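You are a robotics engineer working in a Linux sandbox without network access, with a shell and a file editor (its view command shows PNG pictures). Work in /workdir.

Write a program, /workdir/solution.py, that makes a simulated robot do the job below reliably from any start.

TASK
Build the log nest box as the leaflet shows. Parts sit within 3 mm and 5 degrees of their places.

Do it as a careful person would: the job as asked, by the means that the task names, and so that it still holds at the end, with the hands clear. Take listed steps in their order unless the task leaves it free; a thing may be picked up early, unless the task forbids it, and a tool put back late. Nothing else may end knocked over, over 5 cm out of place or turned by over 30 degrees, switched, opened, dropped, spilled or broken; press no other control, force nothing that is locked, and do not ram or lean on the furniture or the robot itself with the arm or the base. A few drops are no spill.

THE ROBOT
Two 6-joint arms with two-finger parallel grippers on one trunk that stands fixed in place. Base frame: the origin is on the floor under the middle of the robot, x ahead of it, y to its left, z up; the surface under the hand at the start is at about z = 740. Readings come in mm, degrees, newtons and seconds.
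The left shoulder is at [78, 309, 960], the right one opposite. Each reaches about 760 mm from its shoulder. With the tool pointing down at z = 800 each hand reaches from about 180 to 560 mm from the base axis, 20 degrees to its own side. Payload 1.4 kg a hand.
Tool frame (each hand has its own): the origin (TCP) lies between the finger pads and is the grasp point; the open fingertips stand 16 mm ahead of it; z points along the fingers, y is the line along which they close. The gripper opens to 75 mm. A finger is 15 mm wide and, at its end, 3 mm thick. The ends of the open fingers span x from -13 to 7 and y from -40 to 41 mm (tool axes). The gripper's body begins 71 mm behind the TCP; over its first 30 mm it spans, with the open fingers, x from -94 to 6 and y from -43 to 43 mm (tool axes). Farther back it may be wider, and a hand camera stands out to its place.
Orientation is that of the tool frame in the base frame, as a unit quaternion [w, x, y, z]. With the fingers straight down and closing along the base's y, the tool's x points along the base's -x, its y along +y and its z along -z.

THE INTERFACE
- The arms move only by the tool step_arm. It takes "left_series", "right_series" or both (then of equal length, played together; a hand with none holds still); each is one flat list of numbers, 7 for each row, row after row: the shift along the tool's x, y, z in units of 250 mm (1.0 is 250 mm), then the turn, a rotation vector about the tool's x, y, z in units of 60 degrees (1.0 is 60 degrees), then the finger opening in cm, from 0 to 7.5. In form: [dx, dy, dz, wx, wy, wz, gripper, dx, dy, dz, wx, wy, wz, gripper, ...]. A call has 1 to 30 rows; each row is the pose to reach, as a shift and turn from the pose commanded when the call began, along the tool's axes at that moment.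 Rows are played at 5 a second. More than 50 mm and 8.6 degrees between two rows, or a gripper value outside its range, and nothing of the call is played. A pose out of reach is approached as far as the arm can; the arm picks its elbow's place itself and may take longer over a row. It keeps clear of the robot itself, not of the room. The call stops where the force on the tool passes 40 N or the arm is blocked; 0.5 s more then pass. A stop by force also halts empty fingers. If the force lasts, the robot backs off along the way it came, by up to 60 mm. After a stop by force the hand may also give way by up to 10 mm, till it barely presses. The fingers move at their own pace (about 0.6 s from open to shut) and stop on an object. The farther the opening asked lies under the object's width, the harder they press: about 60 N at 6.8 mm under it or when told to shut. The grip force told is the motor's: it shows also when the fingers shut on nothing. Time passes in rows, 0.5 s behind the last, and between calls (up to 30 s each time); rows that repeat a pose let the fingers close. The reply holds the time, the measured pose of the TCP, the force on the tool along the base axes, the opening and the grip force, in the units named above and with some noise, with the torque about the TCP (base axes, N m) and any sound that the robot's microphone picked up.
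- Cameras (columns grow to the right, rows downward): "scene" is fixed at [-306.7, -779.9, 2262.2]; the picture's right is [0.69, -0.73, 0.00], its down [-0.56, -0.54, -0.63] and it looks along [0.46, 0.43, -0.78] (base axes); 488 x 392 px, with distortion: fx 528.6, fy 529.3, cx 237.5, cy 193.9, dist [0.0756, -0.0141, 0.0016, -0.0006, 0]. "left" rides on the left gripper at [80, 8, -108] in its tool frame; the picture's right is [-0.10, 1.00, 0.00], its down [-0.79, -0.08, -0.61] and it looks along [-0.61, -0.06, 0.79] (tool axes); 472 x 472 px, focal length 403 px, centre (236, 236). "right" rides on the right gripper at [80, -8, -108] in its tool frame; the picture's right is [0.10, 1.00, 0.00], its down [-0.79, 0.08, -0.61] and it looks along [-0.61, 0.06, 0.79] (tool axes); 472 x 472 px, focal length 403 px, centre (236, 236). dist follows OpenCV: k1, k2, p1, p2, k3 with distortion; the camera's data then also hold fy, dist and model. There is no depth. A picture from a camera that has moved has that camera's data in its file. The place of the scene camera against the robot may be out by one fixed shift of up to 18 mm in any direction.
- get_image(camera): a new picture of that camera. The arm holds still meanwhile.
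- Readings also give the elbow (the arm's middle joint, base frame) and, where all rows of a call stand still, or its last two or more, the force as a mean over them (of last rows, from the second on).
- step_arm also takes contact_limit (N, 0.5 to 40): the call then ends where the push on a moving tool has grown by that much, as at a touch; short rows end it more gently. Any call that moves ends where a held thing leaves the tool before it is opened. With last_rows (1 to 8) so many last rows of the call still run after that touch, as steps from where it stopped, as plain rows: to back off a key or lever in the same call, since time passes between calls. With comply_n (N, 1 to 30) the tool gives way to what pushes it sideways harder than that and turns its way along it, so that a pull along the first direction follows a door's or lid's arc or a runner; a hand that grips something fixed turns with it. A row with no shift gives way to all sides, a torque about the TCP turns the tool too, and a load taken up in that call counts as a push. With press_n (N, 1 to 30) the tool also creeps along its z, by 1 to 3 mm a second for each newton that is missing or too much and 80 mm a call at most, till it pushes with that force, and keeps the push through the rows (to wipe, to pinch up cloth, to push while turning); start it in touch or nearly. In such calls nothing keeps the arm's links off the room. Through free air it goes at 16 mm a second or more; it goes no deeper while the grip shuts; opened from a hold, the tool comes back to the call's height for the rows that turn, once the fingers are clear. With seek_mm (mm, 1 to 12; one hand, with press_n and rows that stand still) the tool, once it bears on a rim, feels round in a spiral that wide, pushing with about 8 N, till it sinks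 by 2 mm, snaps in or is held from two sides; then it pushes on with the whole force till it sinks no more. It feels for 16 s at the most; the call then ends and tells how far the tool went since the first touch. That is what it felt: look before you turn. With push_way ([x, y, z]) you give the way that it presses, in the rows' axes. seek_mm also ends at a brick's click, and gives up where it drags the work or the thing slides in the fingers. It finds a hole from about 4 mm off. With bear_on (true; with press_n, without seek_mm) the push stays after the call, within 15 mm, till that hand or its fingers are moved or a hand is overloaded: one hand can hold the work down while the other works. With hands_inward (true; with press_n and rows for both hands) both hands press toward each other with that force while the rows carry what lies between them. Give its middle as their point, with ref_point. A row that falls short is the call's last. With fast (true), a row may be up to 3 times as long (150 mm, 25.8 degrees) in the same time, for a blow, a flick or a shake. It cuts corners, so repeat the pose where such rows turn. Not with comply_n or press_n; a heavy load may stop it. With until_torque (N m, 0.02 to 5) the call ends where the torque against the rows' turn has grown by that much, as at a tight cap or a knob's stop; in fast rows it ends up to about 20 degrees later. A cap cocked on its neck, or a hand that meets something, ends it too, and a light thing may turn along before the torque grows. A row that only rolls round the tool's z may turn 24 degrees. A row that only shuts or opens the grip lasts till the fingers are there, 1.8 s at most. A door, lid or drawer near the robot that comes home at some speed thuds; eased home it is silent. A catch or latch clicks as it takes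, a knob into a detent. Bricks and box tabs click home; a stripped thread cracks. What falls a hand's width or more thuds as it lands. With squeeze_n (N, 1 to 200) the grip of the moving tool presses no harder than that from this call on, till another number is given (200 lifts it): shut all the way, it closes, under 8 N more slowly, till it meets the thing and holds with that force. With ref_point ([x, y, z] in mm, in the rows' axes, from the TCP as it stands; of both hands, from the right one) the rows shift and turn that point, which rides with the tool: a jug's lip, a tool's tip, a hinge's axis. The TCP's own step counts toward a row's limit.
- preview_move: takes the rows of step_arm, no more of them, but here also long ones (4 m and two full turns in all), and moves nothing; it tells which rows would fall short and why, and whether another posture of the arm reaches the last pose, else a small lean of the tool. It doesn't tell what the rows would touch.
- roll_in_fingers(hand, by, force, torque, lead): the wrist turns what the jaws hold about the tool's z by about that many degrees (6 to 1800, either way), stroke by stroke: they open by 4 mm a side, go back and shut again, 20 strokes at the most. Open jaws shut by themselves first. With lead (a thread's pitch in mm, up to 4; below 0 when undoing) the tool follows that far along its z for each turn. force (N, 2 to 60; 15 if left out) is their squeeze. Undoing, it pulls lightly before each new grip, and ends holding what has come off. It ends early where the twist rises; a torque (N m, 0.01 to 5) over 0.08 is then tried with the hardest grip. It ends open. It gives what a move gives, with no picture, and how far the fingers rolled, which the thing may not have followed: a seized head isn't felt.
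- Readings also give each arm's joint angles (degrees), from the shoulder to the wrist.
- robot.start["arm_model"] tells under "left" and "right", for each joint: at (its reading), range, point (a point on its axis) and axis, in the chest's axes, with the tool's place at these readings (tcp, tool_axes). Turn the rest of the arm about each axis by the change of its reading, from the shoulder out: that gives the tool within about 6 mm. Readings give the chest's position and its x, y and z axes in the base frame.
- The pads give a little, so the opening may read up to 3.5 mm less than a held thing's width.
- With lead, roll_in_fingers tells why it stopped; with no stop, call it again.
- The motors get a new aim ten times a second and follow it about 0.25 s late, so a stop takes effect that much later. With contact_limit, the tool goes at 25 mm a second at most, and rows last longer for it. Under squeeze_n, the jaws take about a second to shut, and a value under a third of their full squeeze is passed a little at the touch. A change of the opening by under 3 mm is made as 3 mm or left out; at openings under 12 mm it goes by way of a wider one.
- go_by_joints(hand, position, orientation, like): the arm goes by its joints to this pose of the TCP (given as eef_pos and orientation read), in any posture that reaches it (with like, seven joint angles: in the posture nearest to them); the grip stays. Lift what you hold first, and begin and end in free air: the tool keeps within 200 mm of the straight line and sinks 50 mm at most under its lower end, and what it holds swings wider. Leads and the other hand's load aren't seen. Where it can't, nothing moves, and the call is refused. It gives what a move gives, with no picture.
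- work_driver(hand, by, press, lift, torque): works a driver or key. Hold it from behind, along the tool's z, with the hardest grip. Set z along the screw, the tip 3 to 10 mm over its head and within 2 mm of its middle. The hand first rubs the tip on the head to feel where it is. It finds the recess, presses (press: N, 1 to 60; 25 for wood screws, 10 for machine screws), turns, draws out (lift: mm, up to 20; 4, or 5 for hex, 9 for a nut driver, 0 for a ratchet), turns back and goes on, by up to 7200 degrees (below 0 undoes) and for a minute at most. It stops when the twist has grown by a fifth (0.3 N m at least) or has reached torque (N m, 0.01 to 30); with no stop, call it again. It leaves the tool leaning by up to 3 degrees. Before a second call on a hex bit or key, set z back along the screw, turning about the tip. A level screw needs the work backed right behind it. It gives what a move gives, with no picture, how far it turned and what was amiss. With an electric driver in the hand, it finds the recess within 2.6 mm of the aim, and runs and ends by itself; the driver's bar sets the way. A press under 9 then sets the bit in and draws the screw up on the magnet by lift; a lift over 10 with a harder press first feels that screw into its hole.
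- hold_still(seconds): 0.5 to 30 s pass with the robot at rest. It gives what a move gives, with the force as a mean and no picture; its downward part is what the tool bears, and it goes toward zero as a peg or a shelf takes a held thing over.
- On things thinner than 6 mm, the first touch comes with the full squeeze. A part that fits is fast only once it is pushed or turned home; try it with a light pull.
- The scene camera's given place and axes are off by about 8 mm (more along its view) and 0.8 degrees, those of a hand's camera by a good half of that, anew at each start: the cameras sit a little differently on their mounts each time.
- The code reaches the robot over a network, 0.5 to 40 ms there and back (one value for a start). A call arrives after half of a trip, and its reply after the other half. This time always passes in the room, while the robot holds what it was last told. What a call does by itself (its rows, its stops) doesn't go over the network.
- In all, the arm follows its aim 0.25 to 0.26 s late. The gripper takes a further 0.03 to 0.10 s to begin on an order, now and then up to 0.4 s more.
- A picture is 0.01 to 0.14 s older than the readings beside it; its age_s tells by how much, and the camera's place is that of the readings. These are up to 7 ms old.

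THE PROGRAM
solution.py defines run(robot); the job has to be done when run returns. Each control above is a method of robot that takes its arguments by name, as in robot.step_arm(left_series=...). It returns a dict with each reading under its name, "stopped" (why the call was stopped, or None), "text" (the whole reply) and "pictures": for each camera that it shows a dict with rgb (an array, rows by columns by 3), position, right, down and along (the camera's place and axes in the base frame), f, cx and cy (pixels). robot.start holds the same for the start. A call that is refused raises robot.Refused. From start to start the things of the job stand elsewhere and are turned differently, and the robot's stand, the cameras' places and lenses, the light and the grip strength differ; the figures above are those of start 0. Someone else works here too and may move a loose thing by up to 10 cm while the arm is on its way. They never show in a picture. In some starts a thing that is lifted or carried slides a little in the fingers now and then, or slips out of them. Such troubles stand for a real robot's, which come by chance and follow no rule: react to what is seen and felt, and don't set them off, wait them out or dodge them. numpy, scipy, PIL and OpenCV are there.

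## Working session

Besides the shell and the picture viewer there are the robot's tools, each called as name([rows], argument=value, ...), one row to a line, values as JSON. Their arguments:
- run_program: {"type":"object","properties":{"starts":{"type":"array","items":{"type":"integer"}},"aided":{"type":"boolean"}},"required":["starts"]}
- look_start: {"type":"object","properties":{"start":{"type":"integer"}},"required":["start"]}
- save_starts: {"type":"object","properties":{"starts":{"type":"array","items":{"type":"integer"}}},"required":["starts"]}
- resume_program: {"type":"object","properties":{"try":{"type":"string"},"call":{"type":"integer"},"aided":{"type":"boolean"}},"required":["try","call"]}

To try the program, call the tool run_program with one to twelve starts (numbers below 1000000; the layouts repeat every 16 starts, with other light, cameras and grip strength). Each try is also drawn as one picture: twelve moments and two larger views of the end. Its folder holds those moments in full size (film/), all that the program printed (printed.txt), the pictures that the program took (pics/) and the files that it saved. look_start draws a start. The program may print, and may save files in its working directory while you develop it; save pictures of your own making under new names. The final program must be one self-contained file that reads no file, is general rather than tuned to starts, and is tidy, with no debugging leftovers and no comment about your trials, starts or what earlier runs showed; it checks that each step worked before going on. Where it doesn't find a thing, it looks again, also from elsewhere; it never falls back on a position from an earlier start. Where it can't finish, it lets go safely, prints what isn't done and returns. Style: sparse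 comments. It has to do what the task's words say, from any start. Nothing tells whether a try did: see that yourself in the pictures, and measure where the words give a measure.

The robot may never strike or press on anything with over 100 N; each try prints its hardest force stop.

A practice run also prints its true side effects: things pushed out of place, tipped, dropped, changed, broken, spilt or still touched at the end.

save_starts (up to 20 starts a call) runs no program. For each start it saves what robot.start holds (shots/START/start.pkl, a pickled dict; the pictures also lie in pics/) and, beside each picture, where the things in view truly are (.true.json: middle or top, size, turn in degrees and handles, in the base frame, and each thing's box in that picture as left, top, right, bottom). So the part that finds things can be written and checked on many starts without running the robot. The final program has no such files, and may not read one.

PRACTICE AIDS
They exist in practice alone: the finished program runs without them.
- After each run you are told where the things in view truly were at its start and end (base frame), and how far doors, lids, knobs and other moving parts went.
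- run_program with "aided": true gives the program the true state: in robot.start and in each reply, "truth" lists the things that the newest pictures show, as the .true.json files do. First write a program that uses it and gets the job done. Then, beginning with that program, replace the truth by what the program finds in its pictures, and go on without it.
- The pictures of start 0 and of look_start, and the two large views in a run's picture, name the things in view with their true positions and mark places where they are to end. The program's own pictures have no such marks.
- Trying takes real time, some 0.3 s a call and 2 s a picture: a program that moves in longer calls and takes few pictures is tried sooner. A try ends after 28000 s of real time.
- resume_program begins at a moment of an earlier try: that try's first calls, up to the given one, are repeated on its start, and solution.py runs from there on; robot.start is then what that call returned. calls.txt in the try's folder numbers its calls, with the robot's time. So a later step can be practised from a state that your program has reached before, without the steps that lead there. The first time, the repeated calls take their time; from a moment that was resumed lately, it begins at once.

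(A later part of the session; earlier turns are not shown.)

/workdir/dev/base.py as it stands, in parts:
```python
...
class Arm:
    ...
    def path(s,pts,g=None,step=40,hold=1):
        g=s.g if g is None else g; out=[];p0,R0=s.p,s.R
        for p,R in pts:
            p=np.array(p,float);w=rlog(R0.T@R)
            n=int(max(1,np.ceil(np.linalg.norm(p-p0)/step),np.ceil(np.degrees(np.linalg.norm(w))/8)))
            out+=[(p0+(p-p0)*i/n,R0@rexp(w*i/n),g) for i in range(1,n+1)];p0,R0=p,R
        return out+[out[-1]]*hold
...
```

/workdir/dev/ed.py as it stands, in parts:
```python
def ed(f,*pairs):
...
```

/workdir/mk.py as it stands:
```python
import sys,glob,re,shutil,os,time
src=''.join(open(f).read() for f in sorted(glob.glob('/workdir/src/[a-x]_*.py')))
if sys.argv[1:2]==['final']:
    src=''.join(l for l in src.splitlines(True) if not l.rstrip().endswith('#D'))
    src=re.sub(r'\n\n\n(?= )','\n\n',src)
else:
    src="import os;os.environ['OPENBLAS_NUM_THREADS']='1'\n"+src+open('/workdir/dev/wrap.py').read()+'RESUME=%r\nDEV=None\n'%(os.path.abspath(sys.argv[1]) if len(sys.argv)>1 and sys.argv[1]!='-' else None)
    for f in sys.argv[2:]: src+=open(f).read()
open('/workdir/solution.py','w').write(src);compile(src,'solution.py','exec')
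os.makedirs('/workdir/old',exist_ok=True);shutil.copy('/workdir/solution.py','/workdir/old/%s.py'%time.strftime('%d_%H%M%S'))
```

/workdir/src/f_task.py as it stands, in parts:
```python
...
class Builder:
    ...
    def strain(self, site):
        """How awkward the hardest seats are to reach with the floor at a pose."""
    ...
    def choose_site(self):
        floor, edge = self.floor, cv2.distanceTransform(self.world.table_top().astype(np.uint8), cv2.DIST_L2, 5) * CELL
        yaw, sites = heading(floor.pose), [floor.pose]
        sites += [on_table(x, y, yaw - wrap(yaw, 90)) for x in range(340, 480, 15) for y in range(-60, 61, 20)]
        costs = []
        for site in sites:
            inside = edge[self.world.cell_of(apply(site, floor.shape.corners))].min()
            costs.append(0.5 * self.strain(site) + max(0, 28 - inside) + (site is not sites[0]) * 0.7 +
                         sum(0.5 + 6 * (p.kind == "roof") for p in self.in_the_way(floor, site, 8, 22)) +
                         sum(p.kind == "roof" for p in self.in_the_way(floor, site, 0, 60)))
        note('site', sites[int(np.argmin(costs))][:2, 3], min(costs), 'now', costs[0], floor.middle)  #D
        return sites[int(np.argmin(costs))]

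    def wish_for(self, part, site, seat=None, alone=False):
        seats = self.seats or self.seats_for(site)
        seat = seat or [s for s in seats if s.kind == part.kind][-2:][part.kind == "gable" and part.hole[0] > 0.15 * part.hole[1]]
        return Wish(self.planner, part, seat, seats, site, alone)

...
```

```bash
cd /workdir && cat src/c_world.py
```

```text
# ---------------------------------------------------------------- the world model

WOBBLE = np.array([1.6, 1.6, 1.6, 0.3, 0.3, 0.3])
ARM_SPREAD = np.r_[WOBBLE, [3, 3, 3, 0.5, 0.5, 0.5], [2, 2, 2, 0.4, 0.4, 0.4],
                   np.repeat([1.3, 0.6, 0.6, 0.3, 0.3], 6), [0.05] * 6, [0.4] * 3]
BACKLASH = np.array([0.18, 0.05, 0.02, 0, 0.08, 0.03])
CELL, GRID_ORIGIN, GRID_SIZE = 10.0, np.array([50.0, -900]), (95, 180)


def error_terms(side, q, lag):
    """Twists of the tool that make up the gap between its read pose and its true one."""
    *joints, tool = chain(side, q)
    rates, base = jacobian(side, q), adjoint(inv(tool) @ pose(None, axis_of(side)))
    waves = [np.ones(6), np.sin(q * RAD), np.cos(q * RAD), np.sin(2 * q * RAD), np.cos(2 * q * RAD), lag]
    load = [(joints[5][:3, 3] + 90 * tool[:3, 2] - j[:3, 3]) @ joints[0][:3, 0] / 300 for j in joints[1:4]]
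    return np.hstack([np.eye(6), base, np.eye(6), *(rates * w for w in waves), rates[:, 1:4] * load])


def flat_spread(m, mm, degrees):
    """Covariance, in a part's own axes, of its sliding and turning on the table."""
    axes = np.kron(np.eye(2), m[:3, :3].T)
    return axes @ np.diag(np.array([mm, mm, 0.02, 0.02, 0.02, degrees]) ** 2) @ axes.T


class Part:
    """Its parent is None on the table, else the floor that it is built on or the hand that holds it."""

    def __init__(self, kind, local, fallen=False):
        self.kind, self.shape, self.local, self.fallen = kind, SHAPES[kind], local, fallen
        self.parent, self.seat, self.hole, self.tries = None, None, np.zeros(2), 0
        self.seen, self.quality, self.play, self.shunned, self.handy = 0, 0.0, None, [], False

    @property
    def pose(self):
        return self.local if self.parent is None else self.parent.pose @ self.local

    @property
    def middle(self):
        return apply(self.pose, self.shape.centre)


class World:
    """A Kalman filter over the errors of both arms and the poses of all parts."""

    def __init__(self):
        self.parts, self.leads, self.upset = [], [], False
        self.errors = {side: np.r_[np.zeros(48), -BACKLASH, 0.15, 0.05, 0.05] for side in SIDE.values()}
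        self.covariance = np.diag(np.tile(ARM_SPREAD, 2) ** 2)
        self.cells = GRID_ORIGIN + CELL * (np.indices(GRID_SIZE).transpose(1, 2, 0) + 0.5)
        self.blue, self.foreign, self.searched = np.zeros((3, *GRID_SIZE))

    def arm_slots(self, side):
        return np.arange(len(ARM_SPREAD)) + len(ARM_SPREAD) * (side < 0)

    def slots(self, part):
        return 2 * len(ARM_SPREAD) + 6 * self.parts.index(part) + np.arange(6)

    def link_of(self, part, hand):
        """How the filter's state moves a part in the eyes of a hand's camera, leaving out that hand's own error."""
        link, holder = np.zeros((6, len(self.covariance))), part.parent
        link[np.arange(6), self.slots(part)] = 1
        if holder is not hand and isinstance(holder, Hand):
            link[:, self.arm_slots(holder.side)] = adjoint(inv(part.local)) @ error_terms(holder.side, holder.joints, holder.lag)
        return link

    def spread_of(self, part, hand=None):
        link = self.link_of(part, hand)
        return link @ self.covariance @ link.T

    def loosen(self, part, covariance):
        self.covariance[np.ix_(*[self.slots(part)] * 2)] += covariance

    def put(self, part, parent, local, covariance, play=None):
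        if part not in self.parts:
            self.parts.append(part)
            self.covariance = np.pad(self.covariance, (0, 6))
        part.parent, part.local, part.play = parent, local, play
        self.covariance[self.slots(part)] = self.covariance[:, self.slots(part)] = 0
        self.loosen(part, covariance)

    def lose(self, part):
        self.searched[norm(self.cells - part.middle[:2]) < 200] = 0
        self.covariance = np.delete(np.delete(self.covariance, self.slots(part), 0), self.slots(part), 1)
        self.parts.remove(part)
        if part.seat:
            part.seat.part = None
        self.upset = True

    def travelled(self, side, degrees):
        """The unexplained share of an arm's error fades as the arm moves on."""
        kept, i = np.exp(-degrees / 40), self.arm_slots(side)[:6]
        self.errors[side][:6] *= kept
        self.covariance[i] *= kept
        self.covariance[:, i] *= kept
        self.covariance[i, i] += (1 - kept ** 2) * WOBBLE ** 2

    def loose(self, kind=None):
        return [p for p in self.parts if p.parent is None and kind in (None, p.kind)]

    def missing(self):
        return [kind for kind, n in KIT.items() if sum(p.kind == kind for p in self.parts) < n]

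    def observe(self, hand, view):
        """Fit a picture from a hand's camera, update what it shows and add what is new in it."""
        for part in self.loose():
            self.loosen(part, flat_spread(part.local, 0.15, 0.08))
        self.fit(hand, view)
        self.find_new(hand, view)

    def tool_spread(self, hand):
        terms = error_terms(hand.side, hand.joints, hand.lag)
        return terms @ self.covariance[np.ix_(*[self.arm_slots(hand.side)] * 2)] @ terms.T

    def fit(self, hand, view, new=None, new_pose=None):
        """Update the filter from the edges of all parts in sight, or from those of one new part."""
        tool, mount = hand.pose, hand.camera.mount
        view.eye = tool @ mount
        parts = [p for p in self.parts if self.in_sight(view, p) or p is new]
        floor = next((p.parent for p in parts if isinstance(p.parent, Part)), None)
        parts += [floor] * (floor is not None and floor not in parts)
        local = {p: new_pose if p is new else p.local for p in parts}
        held = np.array([p.parent is hand for p in parts])

        def bodies():
            frames = {None: inv(tool @ mount), hand: inv(mount)}
            if floor:
                frames[floor] = frames[None] @ local[floor]
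            return [(p.shape, (frames[p.parent] if p.parent in frames else frames[None] @ p.parent.pose) @ local[p]) for p in parts]

        def visible():
            return view.edges(bodies(), [parts.index(new)] if new else range(len(parts)))

        for part in () if new else self.parts:
            part.seen = 0
        if not parts:
            return
        edges = visible()
        if not new:
            sure = ~held & [p.play is None and np.trace(self.spread_of(p)[:3, :3]) < 9 or p is floor for p in parts]
            fixed = edges[(sure if sure[edges.body].sum() > 60 else ~held)[edges.body]]
            if len(fixed) > 15:
                motion, spread = -view.motion(fixed.points, inv(mount)), self.tool_spread(hand) + np.diag((0.7 * WOBBLE) ** 2)
                tool = tool @ from_twist(view.lock(fixed, motion, spread, view.search(fixed, motion, spread), 15)[0])
                edges = visible()
            placed = bodies()
            for part in parts:
                if part.parent is None and not self.recheck(view, part, parts, placed, edges, local):
                    if not any(p.parent is part for p in self.parts):
                        self.lose(part)
                        return self.fit(hand, view)
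                elif part.play is not None:
                    b = parts.index(part)
                    local[part] = local[part] @ self.follow(hand, view, part, edges[edges.body == b], placed[b][1])
            edges = visible()
        if len(edges) < 10:
            return

        placed, size = bodies(), 6 + 6 * len(parts)
        motion, link = np.zeros((len(edges), 2, size)), np.zeros((size, len(self.covariance)))
        link[:6, self.arm_slots(hand.side)] = error_terms(hand.side, hand.joints, hand.lag)
        motion[:, :, :6] = -view.motion(edges.points, inv(mount)) * ~held[edges.body, None, None]
        for b, part in enumerate(parts):
            link[6 + 6 * b:12 + 6 * b] = self.link_of(part, hand)
            moves = np.array([p is part or p.parent is part for p in parts])[edges.body]
            motion[moves, :, 6 + 6 * b:12 + 6 * b] = view.motion(edges.points[moves], placed[b][1])
        start = np.r_[to_twist(inv(hand.pose) @ tool), *(to_twist(inv(p.local) @ local[p]) for p in parts)]
        edges.uv = edges.uv - motion @ start
        shared = self.covariance @ link.T
        spread = link @ shared + np.diag(np.r_[0.2 * WOBBLE, np.zeros(size - 6)] ** 2)
        x, information, pull = view.refine(edges, motion, spread, start)
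        for b, part in enumerate(parts):
            mine = edges.body == b
            if mine.any():
                part.seen, part.quality = mine.sum(), edges.good[mine].mean()
        quality = edges.good[edges.border].mean() if edges.border.any() else 0
        view.quality = view.quality if new else quality
        if quality > 0.5:
            view.eye = hand.pose @ from_twist(x[:6]) @ mount
            gain = shared @ np.linalg.inv(np.eye(size) + information @ spread)
            self.correct(gain @ pull, gain @ information @ shared.T)

    def correct(self, change, certainty):
        for side in SIDE.values():
            self.errors[side] += change[self.arm_slots(side)]
        for part in self.parts:
            part.local = part.local @ from_twist(change[self.slots(part)])
        self.covariance -= (certainty + certainty.T) / 2

    @staticmethod
    def in_sight(view, part):
        points = apply(inv(view.eye) @ part.pose, part.shape.skin[::4])
        return ((points[:, 2] > 10) & (points[:, 2] < 750) & (np.abs(view.pixels(points) - view.middle) < 265).all(1)).any()

    def recheck(self, view, part, parts, placed, edges, local):
        """Search for a part near where it is believed to be; False if it is not there."""
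        b = parts.index(part)
        rides = np.array([p is part or p.parent is part for p in parts])
        mine = edges[rides[edges.body]]
        if len(mine) < 12:
            return True
        motion, spread = view.motion(mine.points, placed[b][1]), self.spread_of(part)

        def agreement(twist):
            values = view.agreement(mine, motion @ twist)
            own = np.isin(mine.owner, np.flatnonzero(rides)) & ~np.isnan(values)
            beside = ~own & mine.border[:, None] & ~np.isnan(values)
            return min((values[own].sum() + 4) / (own.sum() + 4), 0.2 + (values[beside].sum() + 8) / (beside.sum() + 8))

        twist = np.zeros(6)
        if np.sqrt(np.trace(spread[:3, :3])) > 2.5:
            twist = view.search(mine, motion, spread, 250)
        if agreement(twist) < 0.72:
            wider = flat_spread(part.local, 9, 5)
            other = view.search(mine, motion, spread + wider, 250)
            if agreement(other) > max(0.78, agreement(twist) + 0.1):
                self.loosen(part, wider)
                twist = other
            elif agreement(twist) < 0.55:
                return False
        if twist.any():
            twist = view.lock(mine, motion, self.spread_of(part), twist, 6)[0]
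        local[part] = local[part] @ from_twist(twist)
        return True

    def follow(self, hand, view, part, edges, at):
        """The shift of a held or newly built part, which may have slipped within its play."""
        if len(edges) < 20:
            return np.eye(4)
        motion, spread = view.motion(edges.points, at), self.spread_of(part, hand)
        twist, stayed = view.lock(edges, motion, spread, reach=int(np.clip(5 * np.sqrt(np.trace(spread[:3, :3])), 9, 24)))
        other, slipped = view.lock(edges, motion, spread + part.play, reach=30)
        note('follow', part.kind, '%.2f %.2f' % (stayed, slipped), twist, other) if slipped > stayed + 0.03 else 0  #D
        if slipped > stayed + 0.05:
            self.loosen(part, part.play / 4 + np.outer(other, other))
        return from_twist(other if slipped > stayed + 0.05 else twist)

    def bodies(self, view):
        return [(p.shape, inv(view.eye) @ p.pose) for p in self.parts if self.in_sight(view, p)]

    def find_new(self, hand, view):
        """Explain the pixels of a part's colour that no known part covers."""
        covered = grow(view.outline(self.bodies(view)), 4) | view.hidden
        blue = cv2.erode(((view.colour == BLUE) & ~view.hidden).astype(np.uint8), np.ones((7, 7), np.uint8))
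        table = np.zeros_like(blue)
        if blue.any():
            cv2.fillConvexPoly(table, cv2.convexHull(cv2.findNonZero(blue)), 1)
        todo = (view.colour != BLUE) & (view.colour != OTHER) & ~covered & grow(table, 6)
        for _ in range(12):
            solid = cv2.morphologyEx(todo.astype(np.uint8), cv2.MORPH_OPEN, np.ones((5, 5), np.uint8))
            count, labels, stats, _ = cv2.connectedComponentsWithStats(solid)
            if count < 2 or stats[1:, 4].max() < 350:
                break
            blob = labels == 1 + stats[1:, 4].argmax()
            found = self.identify(hand, view, blob, todo, covered) if (grow(blob, 8) & (blue > 0)).sum() > 30 else None
            if not found:
                todo &= ~blob
                continue
            part, seen_at, sure = found
            taken = grow(view.outline([(part.shape, inv(view.eye) @ seen_at)]), 4)
            todo &= ~(taken if (taken & blob).sum() > 150 else blob)
            if sure and all(self.overlap(part, p) < 0.15 for p in self.parts):
                self.put(part, None, part.local, flat_spread(part.local, 40, 10))
                self.fit(hand, view, part, seen_at)
                self.leads = [p for p in self.leads if part.shape.distance(apply(inv(part.pose), p.middle)) > 10]
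                covered |= taken
            else:
                same = [p for p in self.leads if norm(p.middle - part.middle) < 30]
                part.tries = max([p.tries for p in same], default=0)
                self.leads = [p for p in self.leads if p not in same] + [part]
        self.note_table(view, covered)
        for part in self.loose("gable"):
            self.note_hole(view, part)

    @staticmethod
    def overlap(a, b):
        return (b.shape.distance(apply(inv(b.pose) @ a.pose, a.shape.inner)) < -1).mean()

    def identify(self, hand, view, blob, todo, covered):
        """The part that best explains a blob, its pose as seen, and whether enough of it shows to be sure."""
        share, eye = np.bincount(view.colour[blob], minlength=6) / blob.sum(), view.eye
        kinds = (["long", "short", "gable"] * int(share[WOOD] > 0.3) + ["floor"] * int(share[BROWN] > 0.25)
                 + ["ridge"] * int(share[RED] > 0.3) + ["roof"] * int(share[GREEN] > 0.1))
        fresh = AGREEMENT[:, view.colour] * todo
        fresh[:, covered] = 0.45
        around = np.where(covered, 0.5, view.colour == BLUE)
        seeds = view.rays(np.argwhere(blob)[RNG.integers(blob.sum(), size=900), ::-1]) @ eye[:3, :3].T
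        bodies, tool_spread, results = self.bodies(view), self.tool_spread(hand), []
        for kind, fallen in itertools.product(kinds, (False, True)):
            if KIT[kind] == 1 and kind not in self.missing() or fallen and (not self.upset or kind in ("floor", "roof")):
                continue
            shape, rest = SHAPES[kind], resting(kind, fallen)
            height = TABLE + apply(rest, shape.centre)[2] * 1.3
            spots = eye[:2, 3] + seeds[:, :2] * (height - eye[2, 3]) / np.minimum(seeds[:, 2:], -0.2)
            if np.median(norm(spots - eye[:2, 3])) > 520:
                continue
            m = self.guess(view, inv(eye), shape, rest, spots, fresh, around)
            carry = adjoint(inv(m) @ hand.pose)
            score, seen_at, whole = self.judge(view, bodies, kind, m, carry @ tool_spread @ carry.T)
            ray = seen_at[:3, 3] - eye[:3, 3]
            x, y, _ = eye[:3, 3] + ray * (m[2, 3] - eye[2, 3]) / ray[2]
            flat = shift(x, y, m[2, 3]) @ turn("z", heading(seen_at)) @ pose(rest[:3, :3])
            results.append((score, Part(kind, flat, fallen), seen_at, whole))
        results.sort(key=lambda r: -r[0])
        if not results or results[0][0] <= 0:
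            return None
        score, part, seen_at, whole = results[0]
        return part, seen_at, whole and all(r[0] < 0.85 * score or not (r[3] or part.kind == "gable") for r in results[1:])

    @staticmethod
    def guess(view, back, shape, rest, spots, fresh, around):
        points, n = apply(rest, np.vstack([shape.inner, shape.outer])), len(shape.inner)
        tries = np.c_[spots + RNG.normal(size=spots.shape) * shape.size[1] / 5, RNG.uniform(0, 180, len(spots))]
        for spread in (1, 0.6, 0.3, 0):
            c, s = np.cos(tries[:, 2:] * RAD), np.sin(tries[:, 2:] * RAD)
            world = np.stack([tries[:, :1] + c * points[:, 0] - s * points[:, 1],
                              tries[:, 1:2] + s * points[:, 0] + c * points[:, 1], TABLE + points[:, 2] + 0 * c], -1)
            at = np.clip(view.pixels(apply(back, world)) + 0.5, 0, view.last).astype(int)
            score = (fresh[shape.inner_colour, at[:, :n, 1], at[:, :n, 0]].mean(1)
                     + 0.5 * around[at[:, n:, 1], at[:, n:, 0]].mean(1))
            top = np.repeat(np.argsort(-score)[:8], 35)
            along, aside, yaw = (RNG.normal(size=(len(top), 3)) * [22, 4 + shape.size[1] / 12, 6] * spread).T
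            along[::35] = aside[::35] = yaw[::35] = 0
            tries = tries[top] + np.c_[along * c[top, 0] - aside * s[top, 0], along * s[top, 0] + aside * c[top, 0], yaw]
        return on_table(*tries[0]) @ rest

    @staticmethod
    def judge(view, bodies, kind, m, doubt):
        """Fit a guessed part to the picture; gives a score, the pose, and whether both of its ends show."""
        shape, back, guessed = SHAPES[kind], inv(view.eye), m
        spread = flat_spread(m, 6, 3) + doubt + np.diag([5, 0, 0, 0, 0, 0.0]) ** 2
        for stage in range(2):
            edges = view.edges(bodies + [(shape, back @ m)], [len(bodies)], 4)
            if edges.border.sum() < 15:
                return 0, m, False
            motion = view.motion(edges.points, back @ m)
            twist = view.search(edges, motion, spread, 150) if stage == 0 else to_twist(inv(guessed) @ m)
            edges.uv = edges.uv - stage * motion @ twist
            twist = view.refine(edges, motion, spread, twist)[0]
            m = guessed @ from_twist(twist)
        agreement, good, border = view.agreement(edges, motion @ twist), edges.good, edges.border
        own = np.nanmean(np.r_[agreement[edges.owner == len(bodies)], 0])
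        beside = np.nanmean(np.r_[agreement[edges.owner != len(bodies)], 0])
        score = (good[border].sum() - 2 * (~good[border]).sum()) + 0.5 * (good[~border].sum() - (~good[~border]).sum())
        if kind in ("floor", "roof", "gable"):
            eye = inv(back @ m)[:3, 3]
            side_on = abs(eye[1]) > 0.2 * norm(eye) and view.contains(view.pixels(apply(back @ m, shape.skin))).mean() > 0.9
            ends = (good[border].sum() > 50 and min((good & (edges.lengthwise == w)).sum() for w in (True, False)) > 8
                    and (side_on or kind != "gable"))
        else:
            tips = [border & ~edges.lengthwise & (s * edges.local[:, 0] > shape.size[0] / 2 - 2) for s in (-1, 1)]
            ends = all((good & (agreement > 0.45).all(1))[tip].sum() >= max(2, 0.5 * tip.sum()) for tip in tips)
        whole = ends and own > 0.8 and beside > 0.72 and good[border].mean() > 0.78 and good[border].sum() > 35
        'DBG' in globals() and DBG.append((kind, own, beside, good[border].sum(), good[border].mean(), good[~border].mean() if (~border).any() else 0, score, ends))  #D
        return (max(score, 1) if own > 0.7 and beside > 0.55 else 0), m, whole

    def note_table(self, view, covered):
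        points = apply(inv(view.eye), np.dstack([self.cells, np.full(GRID_SIZE, TABLE)]))
        uv = view.pixels(points)
        shown = view.shows(uv) & (points[..., 2] > 30) & (points[..., 2] < 600)
        self.searched += shown
        shown &= ~view.lookup(covered, uv)
        blue = view.lookup(view.colour, uv) == BLUE
        self.blue += shown & blue
        self.foreign = np.where(shown, np.where(blue, 0, self.foreign + 1), self.foreign)

    def table_top(self):
        """The grid cells that lie on the table."""
        blue = cv2.morphologyEx((self.blue > 0).astype(np.uint8), cv2.MORPH_OPEN, np.ones((3, 3), np.uint8))
        count, labels, stats, _ = cv2.connectedComponentsWithStats(blue)
        top = np.zeros_like(blue)
        if count > 1:
            cv2.fillConvexPoly(top, cv2.convexHull(cv2.findNonZero((labels == 1 + stats[1:, 4].argmax()).astype(np.uint8))), 1)
        return top > 0

    def cell_of(self, points):
        index = np.clip((points[..., :2] - GRID_ORIGIN) / CELL, 0, np.array(GRID_SIZE) - 1).astype(int)
        return index[..., 0], index[..., 1]

    def note_hole(self, view, gable):
        """Gather evidence of the entrance hole: edges round its rim on the face that shows."""
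        m = inv(view.eye) @ gable.pose
        eye = inv(m)[:3, 3] - [0, 0, 29]
        angle = np.arange(24) * 15 * RAD
        rim = [apply(m, np.c_[r * np.cos(angle), np.full(24, 9 * np.sign(eye[1])), 29 + r * np.sin(angle)]) for r in (14, 15)]
        uv = view.pixels(rim[0])
        shown = view.shows(uv) & (np.abs(view.cast(uv, self.bodies(view))[0] - rim[0][:, 2]) < 3)
        facing = abs(eye[1]) / norm(eye)
        if shown.sum() >= 16 and facing > 0.25:
            normal = view.pixels(rim[1]) - uv
            level = np.log(view.profiles(uv, normal / norm(normal)[:, None], 3).clip(0) + 20)[shown]
            weight = facing * 300 / norm(eye)
            gable.hole += weight * np.array([np.median(norm(level[:, 4:] - level[:, :-4]).max(1)), 1])
```

```bash
cd /workdir && cat src/d_hand.py; cat dev/sm.py
```

```text
# ---------------------------------------------------------------- arms

FRICTION = np.array([0.25, 0.8, 0.45, 0.35, 0.3, 0.4])
STIFFNESS = np.array([80, 80, 80, 10, 10, 10.0]) * 1000 * RAD


def lattice(xs, ys, zs, step=17):
    """Points on the surface of a box."""
    points = box(*(np.linspace(a, b, int((b - a) / step) + 2) for a, b in (xs, ys, zs)))
    return points[((points == points.min(0)) | (points == points.max(0))).any(1)]


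FINGER_POINTS = np.array([(x, y, z) for z, back, thick in ((16, -6, 3), (6, -13, 4.5), (-4, -22, 6), (-14, -31, 8),
                                                           (-28, -43, 14), (-43, -56, 20), (-60, -68, 25))
                          for x in np.linspace(back, 6.5, 2 - back // 20) for y in (0, thick)])
BODY_PIECES = (lattice((-94, 10), (-46, 46), (-101, -66)), lattice((-85, 5), (-42, 42), (-190, -120), 35),
               lattice((70, 108), (-26, 26), (-136, -98)))
BODY_POINTS = np.vstack(BODY_PIECES)


def hand_points(opening):
    finger = FINGER_POINTS + [0, opening / 2, 0]
    return np.vstack([finger, finger * [1, -1, 1], BODY_POINTS])


def between(a, b, step=12):
    """Poses along the straight way from a to b, without a."""
    twist = to_twist(inv(a) @ b)
    n = int(max(norm(twist[:3]) / step, norm(twist[3:]) * 3 / step)) + 1
    return [a @ from_twist(twist * (i + 1) / n) for i in range(n)]


def polar(side, bearing, radius, height, pitch=0):
    return pose(None, axis_of(side) * [1, 1, 0]) @ turn("z", bearing * side) @ shift(radius, 0, height) @ turn("y", -pitch) @ DOWN


class Stopped(Exception):
    """A move did not run to its end."""


class Hand:
    """An arm with its gripper and camera. Poses given to it are true poses, not read ones."""

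    def __init__(self, robot, name, world):
        self.robot, self.name, self.side, self.world = robot, name, SIDE[name], world
        self.camera, self.held, self.view, self.other = Camera(self.side), None, None, None
        self.aim, self.grip, self.sag, self.joints = None, 75.0, np.array([0, 0.15, 0.12, 0, 0, 0]), None
        self.adrift = True
        self.home = inverse(self.side, polar(self.side, 22, 215, 1000))
        self.read(robot.start)

    def read(self, reply):
        self.reading = pose(Rotation.from_quat(np.roll(reply[self.name + "_orientation"], -1)).as_matrix(),
                            reply[self.name + "_eef_pos"])
        self.opening, joints = reply[self.name + "_gripper_width"], inverse(self.side, self.reading)
        if np.isnan(joints).any():
            joints = np.delete(reply[self.name + "_joint angles"], 2)
        if self.joints is not None:
            self.world.travelled(self.side, np.abs(joints - self.joints).sum())
        self.joints = joints
        self.aim = joints if self.aim is None else self.aim
        self.lag = np.clip((self.aim + self.sag - joints) / FRICTION, -1, 1)

    def error(self, q, lag):
        return from_twist(error_terms(self.side, q, lag) @ self.world.errors[self.side])

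    @property
    def pose(self):
        return self.reading @ self.error(self.joints, self.lag)

    @property
    def parked(self):
        return np.abs(self.joints - self.home).max() < 5

    def pose_at(self, q):
        return forward(self.side, q) @ self.error(q, np.zeros(6))

    def solve(self, tool, near=None):
        """Joint readings that put the tool truly at a pose; NaN where there are none."""
        q = inverse(self.side, tool) if near is None else near
        if np.isnan(q).any():
            q = inverse(self.side, shift(*(axis_of(self.side) - tool[:3, 3]) * 0.05) @ tool)
        for _ in range(2):
            if not np.isnan(q).any():
                q = inverse(self.side, tool @ inv(self.error(q, np.zeros(6))))
        return q

    def jump(self, q):
        """An absolute move, after which the commanded pose is known exactly."""
        q = np.clip(q, JOINT_MIN - 1.5, JOINT_MAX + 1.5)
        m = forward(self.side, q)
        reply = self.robot.go_by_joints(hand=self.name, position=m[:3, 3].tolist(), like=np.insert(q, 2, 0).tolist(),
                                        orientation=np.roll(Rotation.from_matrix(m[:3, :3]).as_quat(), 1).tolist())
        self.aim, self.adrift = q, bool(reply["stopped"])
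        self.read(reply)

    def play(self, path, grip=None, pace=1.0, **options):
        """Run through joint commands, adding rows where the steps are too long."""
        self.grip = self.grip if grip is None else grip
        rows, last = [], self.aim
        for q in np.clip(np.reshape(path, (-1, 6)), JOINT_MIN - 2, JOINT_MAX + 2):
            for n in itertools.count(1):
                steps = [last + (q - last) * i / n for i in range(n + 1)]
                poses = [forward(self.side, s) for s in steps]
                moves = [to_twist(inv(a) @ b) for a, b in zip(poses, poses[1:])]
                if all(norm(t[:3]) < 48 * pace and norm(t[3:]) < 8.3 * pace for t in moves):
                    break
            rows, last = rows + steps[1:], q
        for i in range(0, len(rows), 30):
            back, chunk = inv(forward(self.side, self.aim)), rows[i:i + 30]
            series = [[*to_twist(back @ forward(self.side, q)) / np.repeat([250, 60], 3), self.grip / 10] for q in chunk]
            reply = self.robot.step_arm(**{self.name + "_series": np.ravel(series).tolist()}, **options)
            amiss = reply["stopped"] or "out of reach" in reply["text"]
            self.aim, self.adrift = chunk[-1], self.adrift or bool(amiss)
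            self.read(reply)
            note('SHORT', reply["text"][reply["text"].find("out of reach"):][:160]) if amiss else 0  #D
            if reply["stopped"] or amiss and np.abs(self.joints - self.aim).max() > 1.5:
                self.aim = self.joints
            if reply["stopped"]:
                raise Stopped(reply["stopped"])

    def dither(self, q, size=2.1, rows=7):
        """A fading shiver that leaves each joint in the middle of its friction band."""
        swings = np.linspace(size, 1.0, rows) * (-1) ** np.arange(rows)
        return [q - self.sag + FRICTION * [1, 1, -1, 1, 1, 1] * s for s in swings] + [q - self.sag]

    def settle(self, path, grip=None, pace=1.0):
        self.play([q - self.sag for q in path] + self.dither(path[-1]), grip, pace)
        miss = self.joints - path[-1]
        if np.abs(miss).max() < 2 and not self.adrift:
            self.sag = self.sag + miss - 0.75 * np.clip(miss, -0.3, 0.3)

    def line(self, goal, step=12, start=None):
        """Joint path of a straight move, as far as it is within reach."""
        path, q = [], self.joints
        for m in between(self.pose if start is None else start, goal, step):
            q = self.solve(m, q)
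            if joint_room(q) < -3:
                break
            path.append(q)
        return path

    def leading(self, path, least=0.12):
        """Commands that lead a slow path by the joints' friction."""
        steps = np.diff([self.joints, *path], axis=0)
        return list(path - self.sag + FRICTION * np.clip(steps / least, -1, 1)) if path else []

    def glide(self, goal, step=12, grip=None):
        self.play(self.leading(self.line(goal, step)), grip)

    def give(self, force):
        """Change of the joint commands that makes the tool push with a force in newtons."""
        return jacobian(self.side, self.joints)[:3].T @ (self.reading[:3, :3].T @ force) / RAD / STIFFNESS

    def fingers(self, grip, **options):
        self.play([self.aim], grip, **options)

    def snap(self):
        return self.robot.get_image(camera=self.name)["pictures"][self.name]

    def look(self, picture=None):
        self.view = View(picture or self.snap(), self.camera, self.opening)
        if not self.other.parked:
            self.view.hidden |= self.other.covers(self.view, self.pose @ self.camera.mount)
        self.world.observe(self, self.view)
        self.view.maps = {}

    def covers(self, view, eye):
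        """The pixels of another camera's picture that this gripper and wrist cover."""
        finger, mask = FINGER_POINTS + [0, self.opening / 2, 0], np.zeros(view.colour.shape, np.uint8)
        for points in (finger, finger * [1, -1, 1], *BODY_PIECES):
            points = apply(inv(eye) @ self.pose, points)
            if points[:, 2].min() > 20:
                cv2.fillConvexPoly(mask, cv2.convexHull(view.pixels(points).round().astype(np.int32)), 1)
        return grow(mask, 5)


import sys,re,glob,numpy as np
np.set_printoptions(precision=1,suppress=True,linewidth=200)
vec=lambda l:np.array(re.search(r'\[(.*?)\]',l)[1].split(),float)
S={k:[] for k in('above','felt','down','released','in hand','at grasp')};first=[]
for d in sys.argv[1:]:
    L=open(d+'/notes.txt').read().splitlines();out=[];cur=None;srch=0
    for l in L:
        n,_,r=l.partition(' ')
        if not n.isdigit():
            if 'Error' in l or 'GiveUp:' in l: out.append(l[-90:])
            continue
        for k in S:
            if r.startswith(k+' ['): S[k].append(vec(r))
        if r.startswith('search'): srch+=1;continue
        if srch: out.append('s%d'%srch);srch=0
        if r.startswith('---'):
            w=r.split();out.append('\n  %s:%s%s'%(n,w[1][0],w[3] if w[3].isdigit() else w[2][0])+('!' if 'plans 0' in r else r[r.find("('")+2]))
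        elif r.startswith('above'): out.append('a')
        elif r.startswith('down'): out.append('D' if vec(r)[[2,5]].max()<3 else 'd')
        elif r.startswith('released'): out.append('' if np.abs(vec(r)).max()<2 else 'REL%s'%vec(r))
        elif r.startswith(('relocate','slid','site','STOP ','DROP','SHORT','resync','route','LOST','!')): out.append('<%s %s>'%(n,re.sub(r'array|\s+(?=\s)|\.\d*','',r)[:75]))
        elif r.startswith('pinch') and not 16.5<float(r.split()[2])<18: out.append('<%s %s>'%(n,r))
        elif r.startswith('END'): out.append(r)
    print(d,re.sub(r'\n  (\d+:\w+ (a )+D +)(?=\n)',r' | \1',' '.join(out)).replace('a ','a'))
for k,v in S.items():
    v=np.array(v)
    if len(v):
        if k in('down','felt'): v=v[v[:,2]<3]
        print(k,len(v),'med',np.median(v,0),'sd',v.std(0))
```

```bash
cd /workdir && cat dev/ed.py dev/wrap.py && python3 - <<'E'
import sys;sys.path.insert(0,'dev')
from ed import ed
ed('f_task.py','[-2:][part.kind == "gable" and part.hole[0] > 0.15 * part.hole[1]]','[-2:][int(part.kind == "gable" and part.hole[0] > 0.15 * part.hole[1])]')
E
python3 mk.py && python3 dev/pl.py
```

```text
def ed(f,*pairs):
    f='/workdir/'+(f if '/' in f else 'src/'+f);s=open(f).read()
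    for a,b in zip(pairs[::2],pairs[1::2]):
        if isinstance(a,tuple):
            assert s.count(a[0])==1,(s.count(a[0]),a[0]);i=s.index(a[0]);j=s.index(a[1],i) if a[1] else len(s);s=s[:i]+b+s[j:]
        else:
            assert s.count(a)==1,(s.count(a),a);s=s.replace(a,b)
    open(f,'w').write(s)


# ---- development wrapper
import pickle as _pk, time as _t, os as _os, sys as _sys, traceback as _tb
np.set_printoptions(precision=1,suppress=True,linewidth=200,legacy='1.25')
class Rec:
    def __init__(s,robot,n=0): s.r=robot;s.start=robot.start;s.Refused=robot.Refused;s.n=n;s.log=[];s.clock=0
    def __getattr__(s,name):
        def call(**kw):
            try: o=getattr(s.r,name)(**kw)
            except s.Refused as e: note('REFUSED',name,str(e)[:200]);raise
            s.n+=1;s.clock=o.get('clock',s.clock)
            if o.get('stopped'): note('STOP',o['stopped'],o['text'][-300:].replace('\n',' | '))
            c={k:v for k,v in o.items() if k!='pictures'};c['pictures']={h:{**p,'rgb':cv2.imencode('.png',p['rgb'])[1]} for h,p in o.get('pictures',{}).items()}
            _pk.dump((name,kw,c),_LOG);_LOG.flush()
            return o
        return call
def note(*a):
    print('%d'%REC.n,*a,file=_NOTES,flush=True)
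class _P(_pk.Pickler):
    def persistent_id(s,o):
        if isinstance(o,Rec): return 'robot'
        if isinstance(o,type) and globals().get(o.__name__) is o: return 'class:'+o.__name__
        if isinstance(o,Shape):
            for k,v in SHAPES.items():
                if v is o: return 'shape:'+k
class _U(_pk.Unpickler):
    def persistent_load(s,i): return REC if i=='robot' else SHAPES[i[6:]] if i.startswith('shape:') else globals()[i[6:]]
def checkpoint(b):
    note('checkpoint t=%.0f cpu=%.0f clock=%.0f'%(_t.time()-_T0,_t.process_time(),REC.clock))
    with open('ck_%04d.pkl'%REC.n,'wb') as f: _P(f).dump((b,RNG.bit_generator.state))
_look=Hand.look
def _predump(self,picture):
    import io,zlib,gc
    hs=[o for o in gc.get_objects() if type(o) is Hand];vs=[h.view for h in hs]
    for h in hs: h.view=None
    f=io.BytesIO();_P(f).dump((self,{**picture,'rgb':cv2.imencode('.png',picture['rgb'])[1]}))
    for h,v in zip(hs,vs): h.view=v
    _os.makedirs('pre',exist_ok=True);open('pre/%04d.z'%REC.n,'wb').write(zlib.compress(f.getvalue(),1))
def _dlook(self,picture=None,*a,**k):
    picture=picture or self.snap();_predump(self,picture)
    _look(self,picture,*a,**k);v=self.view
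    _pk.dump((REC.n,self.name,v.eye,v.quality,[(p.kind,p.pose,p.fallen,type(p.parent).__name__,p.quality) for p in self.world.parts]),_VIEWS);_VIEWS.flush()
Hand.look=_dlook
_read=Hand.read
def _dread(self,reply):
    _read(self,reply);print(REC.n,self.name,*np.r_[self.aim,self.joints,self.sag,reply[self.name+'_ft_force']].round(3),file=_MOVES,flush=True)
Hand.read=_dread
_run=run
def run(robot):
    global _MOVES,REC,_LOG,_NOTES,_T0,_VIEWS
    _T0=_t.time();_MOVES=open('moves.txt','w');_LOG=open('log.pkl','wb');_NOTES=open('notes.txt','w');_VIEWS=open('views.pkl','wb');REC=Rec(robot)
    _pk.dump(robot.start,open('start.pkl','wb'))
    try:
        if RESUME:
            REC.n=int(RESUME[-8:-4]);note('resume',REC.n);b,st=_U(open(RESUME,'rb')).load();RNG.bit_generator.state=st;DEV(b) if DEV else b.carry_on()
        else: _run(REC)
    except Exception:
        note(_tb.format_exc());print(_tb.format_exc().splitlines()[-1])
    note('END t=%.0f cpu=%.0f'%(_t.time()-_T0,_t.process_time()))
340  13.4  13.3  12.2  11.9  11.4  11.6  10.0
360  11.9  12.6  11.6  11.6  11.6   9.9  10.1
380  12.6  10.1  10.9  10.9   9.6  10.1   8.9
400  11.7  10.6  11.4  11.3  11.0   8.6  10.3
420  12.9  11.0  10.6  11.6  11.4  11.0  11.3
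440  16.1  13.4  12.9  11.6  10.3  11.9  12.7
460  44.6  17.6  16.7  14.2  13.7  13.3  14.9
site [445. -40.] 9.141558441558441 now 101.57142857142857 [ 628.32 -116.85  754.98]
3.0872974395751953
long [401. 144.] [(0.1, 0), (0.3, 0)] True 0.2
long [490. 159.] [(0.1, 0), (9.6, -15)] True 0.2
long [579. 137.] [(1.1, 0), (10.8, -15)] True 0.2
long [639. 139.] [(8.1, 15), (17.2, -34)] False 0.2
long [390. -55.] [(0.1, 0), (0.1, 0)] False 0.3
gable [620. 317.] [(0.1, 0), None] True 0.2
long [697. 102.] [(13.0, 28), (21.2, -46)] False 0.2
short [ 451. -319.] [None, (0.1, 0)] True 0.2
ridge [490. -70.] [(0.7, 0), (0.1, 0)] False 0.4
roof [ 774. -358.] [None, (18.5, 46)] False 0.1
gable [744.  99.] [(17.0, 40), None] False 0.1
short [ 445. -417.] [None, (0.1, 0)] True 0.2
long [343. 189.] [(0.1, 0), (0.3, 0)] True 0.2
short [ 414. -213.] [None, (0.1, 0)] True 0.1
short [ 424. -459.] [None, (0.1, 0)] True 0.1
long [430. 397.] [(0.1, 0), None] True 0.2
[442, 411] [np.int64(402), np.int64(411)]
340  12.4  12.7  11.8  11.9  11.0  10.7   8.9
360  11.7  11.1  10.9  10.6  10.7  11.1   7.8
380  12.1   9.6  10.4  10.4   9.9   9.7   8.0
400  11.7   9.7  10.3  10.0   9.0   7.7   9.7
420  12.7  10.6  10.6  11.3  10.4   9.4  10.3
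440  13.7  12.9  12.4  11.1  10.0  11.0  11.7
460  44.1  17.6  17.4  12.4  12.9  12.7  13.2
site [430.  40.] 6.771428571428571 now 70.57142857142856 [594.52  65.97 754.98]
2.8239755630493164
long [429. 270.] [(0.1, 0), None] True 0.2
long [489. 274.] [(0.1, 0), None] True 0.2
long [531. 282.] [(0.1, 0), None] True 0.2
ridge [438.  51.] [(0.1, 0), (0.1, 0)] False 0.4
long [364.  31.] [(0.1, 0), (0.1, 0)] False 0.3
long [374. 288.] [(0.1, 0), None] True 0.2
gable [452. 439.] [(0.1, 0), None] True 0.2
roof [ 718. -252.] [None, (3.3, 0)] False 0.1
short [ 508. -227.] [None, (0.1, 0)] True 0.2
short [ 466. -306.] [None, (0.1, 0)] True 0.2
short [ 476. -454.] [None, (0.1, 0)] True 0.2
long [584. 314.] [(0.1, 0), None] True 0.2
long [662. 361.] [(8.3, -15), None] False 0.2
gable [738. 492.] [(18.5, 46), None] False 0.1
short [ 462. -382.] [None, (0.1, 0)] True 0.2
short [ 449. -158.] [(1.6, 0), (0.1, 0)] True 0.2
short [ 582. -110.] [(4.5, 0), (0.1, 0)] True 0.2
[423, 437] [np.int64(423), np.int64(422)]
```

```bash
cd /workdir && python3 - <<'E'
import sys;sys.path.insert(0,'dev')
from ed import ed
ed('f_task.py','costs.append(0.5 * self.strain(site) + max(0, 28 - inside) + (site is not sites[0]) * 0.7 +','costs.append(0.5 * self.strain(site) + max(0, 28 - inside) + (site is not sites[0]) * 0.7 + abs(site[0, 3] - 405) / 40 +')
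E
python3 mk.py; df -h /workdir | tail -1; du -sh runs
```

```text
/dev/vda        252G  4.9G   77G   6% /
2.9G	runs
```

run_program(starts=[0,3,7,9], aided=true)

```text
start 0: the program ran to its end; ended at 734 s after 461 calls; force stops 0; side effects: none; picture: runs/012_start0/film.png
truly, at the start (base frame, mm): nest box floor middle [591.0, 58.0, 755.0], turned 94.0 degrees; long log middle [373.0, 283.0, 754.0], turned -78.0 degrees; long log middle [428.0, 264.0, 754.0], turned -90.0 degrees; short log middle [576.0, -117.0, 754.0], turned -5.0 degrees; short log middle [443.0, -163.0, 754.0], turned -1.0 degrees; long log middle [488.0, 268.0, 754.0], turned -92.0 degrees; long log middle [530.0, 275.0, 754.0], turned -91.0 degrees; short log middle [501.0, -232.0, 754.0], turned -24.0 degrees; short log middle [467.0, -460.0, 754.0], turned 163.0 degrees; long log middle [583.0, 306.0, 754.0], turned -91.0 degrees; long log middle [754.0, 235.0, 754.0], turned 102.0 degrees; short log middle [459.0, -311.0, 754.0], turned 4.0 degrees; short log middle [454.0, -387.0, 754.0], turned 13.0 degrees; long log middle [661.0, 353.0, 754.0], turned -96.0 degrees; long log middle [360.0, 27.0, 754.0], turned -85.0 degrees; holed gable middle [453.0, 433.0, 772.0], turned 28.0 degrees
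truly, at the end (base frame, mm): nest box floor middle [435.0, 37.0, 755.0], turned 90.0 degrees; long log middle [437.0, 89.0, 798.0], turned 0.0 degrees; long log middle [436.0, 89.0, 770.0], turned 0.0 degrees; short log middle [374.0, 37.0, 784.0], turned 90.0 degrees; short log middle [498.0, 37.0, 784.0], turned 90.0 degrees; long log middle [436.0, -15.0, 770.0], turned 0.0 degrees; long log middle [437.0, -15.0, 798.0], turned 0.0 degrees; short log middle [499.0, 38.0, 812.0], turned 90.0 degrees; short log middle [376.0, 37.0, 840.0], turned -90.0 degrees; long log middle [437.0, 89.0, 826.0], turned -179.0 degrees; long log middle [754.0, 235.0, 754.0], turned 102.0 degrees; short log middle [375.0, 36.0, 812.0], turned 90.0 degrees; short log middle [500.0, 38.0, 840.0], turned 90.0 degrees; long log middle [438.0, 90.0, 854.0], turned -179.0 degrees; long log middle [437.0, -15.0, 826.0], turned 1.0 degrees; holed gable middle [453.0, 433.0, 772.0], turned 28.0 degrees
Stopped: no part was found for the long log 8.
Not done: long log 8, plain gable, holed gable, ridge log, roof.

start 3: the program ran to its end; ended at 718 s after 434 calls; force stops 0; side effects: none; picture: runs/012_start3/film.png
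truly, at the start (base frame, mm): nest box floor middle [455.0, 78.0, 755.0], turned -90.0 degrees; long log middle [281.0, 296.0, 754.0], turned -76.0 degrees; long log middle [586.0, 275.0, 754.0], turned 89.0 degrees; short log middle [358.0, -67.0, 754.0], turned -16.0 degrees; short log middle [325.0, -304.0, 754.0], turned 5.0 degrees; long log middle [313.0, 609.0, 754.0], turned 69.0 degrees; long log middle [411.0, 332.0, 754.0], turned -111.0 degrees; short log middle [348.0, -157.0, 754.0], turned 8.0 degrees; short log middle [362.0, -218.0, 754.0], turned -2.0 degrees; long log middle [486.0, 279.0, 754.0], turned 95.0 degrees; long log middle [547.0, 307.0, 754.0], turned -93.0 degrees; short log middle [338.0, -260.0, 754.0], turned 1.0 degrees; short log middle [453.0, -407.0, 754.0], turned 24.0 degrees; long log middle [632.0, 264.0, 754.0], turned -85.0 degrees; long log middle [314.0, 65.0, 754.0], turned 91.0 degrees; holed gable middle [453.0, 539.0, 772.0], turned 115.0 degrees
truly, at the end (base frame, mm): nest box floor middle [402.0, 56.0, 755.0], turned -91.0 degrees; long log middle [402.0, 5.0, 770.0], turned -1.0 degrees; long log middle [402.0, 4.0, 798.0], turned 179.0 degrees; short log middle [342.0, 56.0, 839.0], turned 89.0 degrees; short log middle [341.0, 57.0, 812.0], turned 89.0 degrees; long log middle [404.0, 107.0, 853.0], turned -1.0 degrees; long log middle [403.0, 108.0, 798.0], turned 179.0 degrees; short log middle [340.0, 57.0, 784.0], turned 90.0 degrees; long log middle [402.0, 109.0, 770.0], turned 179.0 degrees; long log middle [404.0, 107.0, 825.0], turned -1.0 degrees; long log middle [403.0, 3.0, 853.0], turned -1.0 degrees; long log middle [403.0, 3.0, 825.0], turned -1.0 degrees; holed gable middle [342.0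, 56.0, 885.0], turned 89.0 degrees; green roof middle [403.0, 55.0, 909.0], turned 89.0 degrees
The nest box is built.

start 7: the program ran to its end; ended at 725 s after 454 calls; force stops 0; side effects: none; picture: runs/012_start7/film.png
truly, at the start (base frame, mm): nest box floor middle [616.0, -115.0, 755.0], turned -96.0 degrees; long log middle [388.0, 144.0, 754.0], turned -99.0 degrees; long log middle [417.0, 397.0, 754.0], turned 34.0 degrees; short log middle [440.0, -318.0, 754.0], turned -127.0 degrees; short log middle [402.0, -212.0, 754.0], turned -2.0 degrees; long log middle [330.0, 190.0, 754.0], turned -91.0 degrees; long log middle [478.0, 160.0, 754.0], turned -66.0 degrees; short log middle [434.0, -415.0, 754.0], turned -6.0 degrees; long log middle [566.0, 138.0, 754.0], turned -92.0 degrees; long log middle [627.0, 140.0, 754.0], turned -88.0 degrees; short log middle [413.0, -457.0, 754.0], turned 0.0 degrees; short log middle [527.0, -510.0, 754.0], turned 0.0 degrees; long log middle [684.0, 103.0, 754.0], turned -89.0 degrees; long log middle [378.0, -54.0, 754.0], turned -83.0 degrees; holed gable middle [606.0, 319.0, 772.0], turned -163.0 degrees; plain gable middle [730.0, 101.0, 772.0], turned -82.0 degrees
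truly, at the end (base frame, mm): nest box floor middle [442.0, -46.0, 755.0], turned -92.0 degrees; long log middle [444.0, 6.0, 826.0], turned 179.0 degrees; long log middle [442.0, -97.0, 798.0], turned -1.0 degrees; short log middle [380.0, -44.0, 784.0], turned -91.0 degrees; short log middle [504.0, -47.0, 784.0], turned 89.0 degrees; long log middle [441.0, -98.0, 770.0], turned -1.0 degrees; long log middle [444.0, 6.0, 770.0], turned -1.0 degrees; short log middle [381.0, -44.0, 840.0], turned -92.0 degrees; short log middle [505.0, -47.0, 812.0], turned 88.0 degrees; long log middle [441.0, -97.0, 826.0], turned -1.0 degrees; long log middle [445.0, 7.0, 854.0], turned -1.0 degrees; short log middle [381.0, -44.0, 812.0], turned 89.0 degrees; short log middle [505.0, -47.0, 840.0], turned 88.0 degrees; long log middle [684.0, 103.0, 754.0], turned -89.0 degrees; long log middle [444.0, 7.0, 798.0], turned -1.0 degrees; holed gable middle [606.0, 319.0, 772.0], turned -163.0 degrees
Stopped: no part was found for the long log 8.
Not done: long log 8, plain gable, holed gable, ridge log, roof.

start 9: the program ran to its end; ended at 919 s after 562 calls; force stops 0; side effects: none; picture: runs/012_start9/film.png
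truly, at the start (base frame, mm): nest box floor middle [451.0, -80.0, 755.0], turned -93.0 degrees; long log middle [283.0, 145.0, 754.0], turned -95.0 degrees; long log middle [424.0, 60.0, 754.0], turned 1.0 degrees; short log middle [198.0, 159.0, 754.0], turned 89.0 degrees; short log middle [289.0, -260.0, 754.0], turned -2.0 degrees; long log middle [328.0, 199.0, 754.0], turned -91.0 degrees; long log middle [384.0, 225.0, 754.0], turned -89.0 degrees; short log middle [284.0, -304.0, 754.0], turned -6.0 degrees; short log middle [315.0, -428.0, 754.0], turned -165.0 degrees; long log middle [430.0, 175.0, 754.0], turned -89.0 degrees; long log middle [611.0, 37.0, 754.0], turned 88.0 degrees; short log middle [379.0, -512.0, 754.0], turned -163.0 degrees; short log middle [286.0, -359.0, 754.0], turned -7.0 degrees; long log middle [233.0, -75.0, 754.0], turned -91.0 degrees; holed gable middle [307.0, 428.0, 772.0], turned -157.0 degrees; plain gable middle [497.0, 378.0, 772.0], turned -124.0 degrees
truly, at the end (base frame, mm): nest box floor middle [409.0, -38.0, 755.0], turned -92.0 degrees; long log middle [406.0, -91.0, 798.0], turned 178.0 degrees; long log middle [410.0, 13.0, 853.0], turned -2.0 degrees; short log middle [347.0, -37.0, 839.0], turned 88.0 degrees; short log middle [470.0, -41.0, 784.0], turned 88.0 degrees; long log middle [411.0, 13.0, 825.0], turned -2.0 degrees; long log middle [406.0, -91.0, 825.0], turned -2.0 degrees; short log middle [347.0, -36.0, 812.0], turned 87.0 degrees; short log middle [346.0, -37.0, 784.0], turned -92.0 degrees; long log middle [407.0, -90.0, 770.0], turned -2.0 degrees; long log middle [407.0, -91.0, 853.0], turned 178.0 degrees; short log middle [471.0, -41.0, 839.0], turned -92.0 degrees;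 short log middle [470.0, -42.0, 812.0], turned 87.0 degrees; long log middle [411.0, 13.0, 798.0], turned 178.0 degrees; long log middle [411.0, 14.0, 770.0], turned 178.0 degrees; holed gable middle [346.0, -37.0, 886.0], turned 88.0 degrees
Stopped: the ridge log could not be seated.
Not done: ridge log, roof.
```

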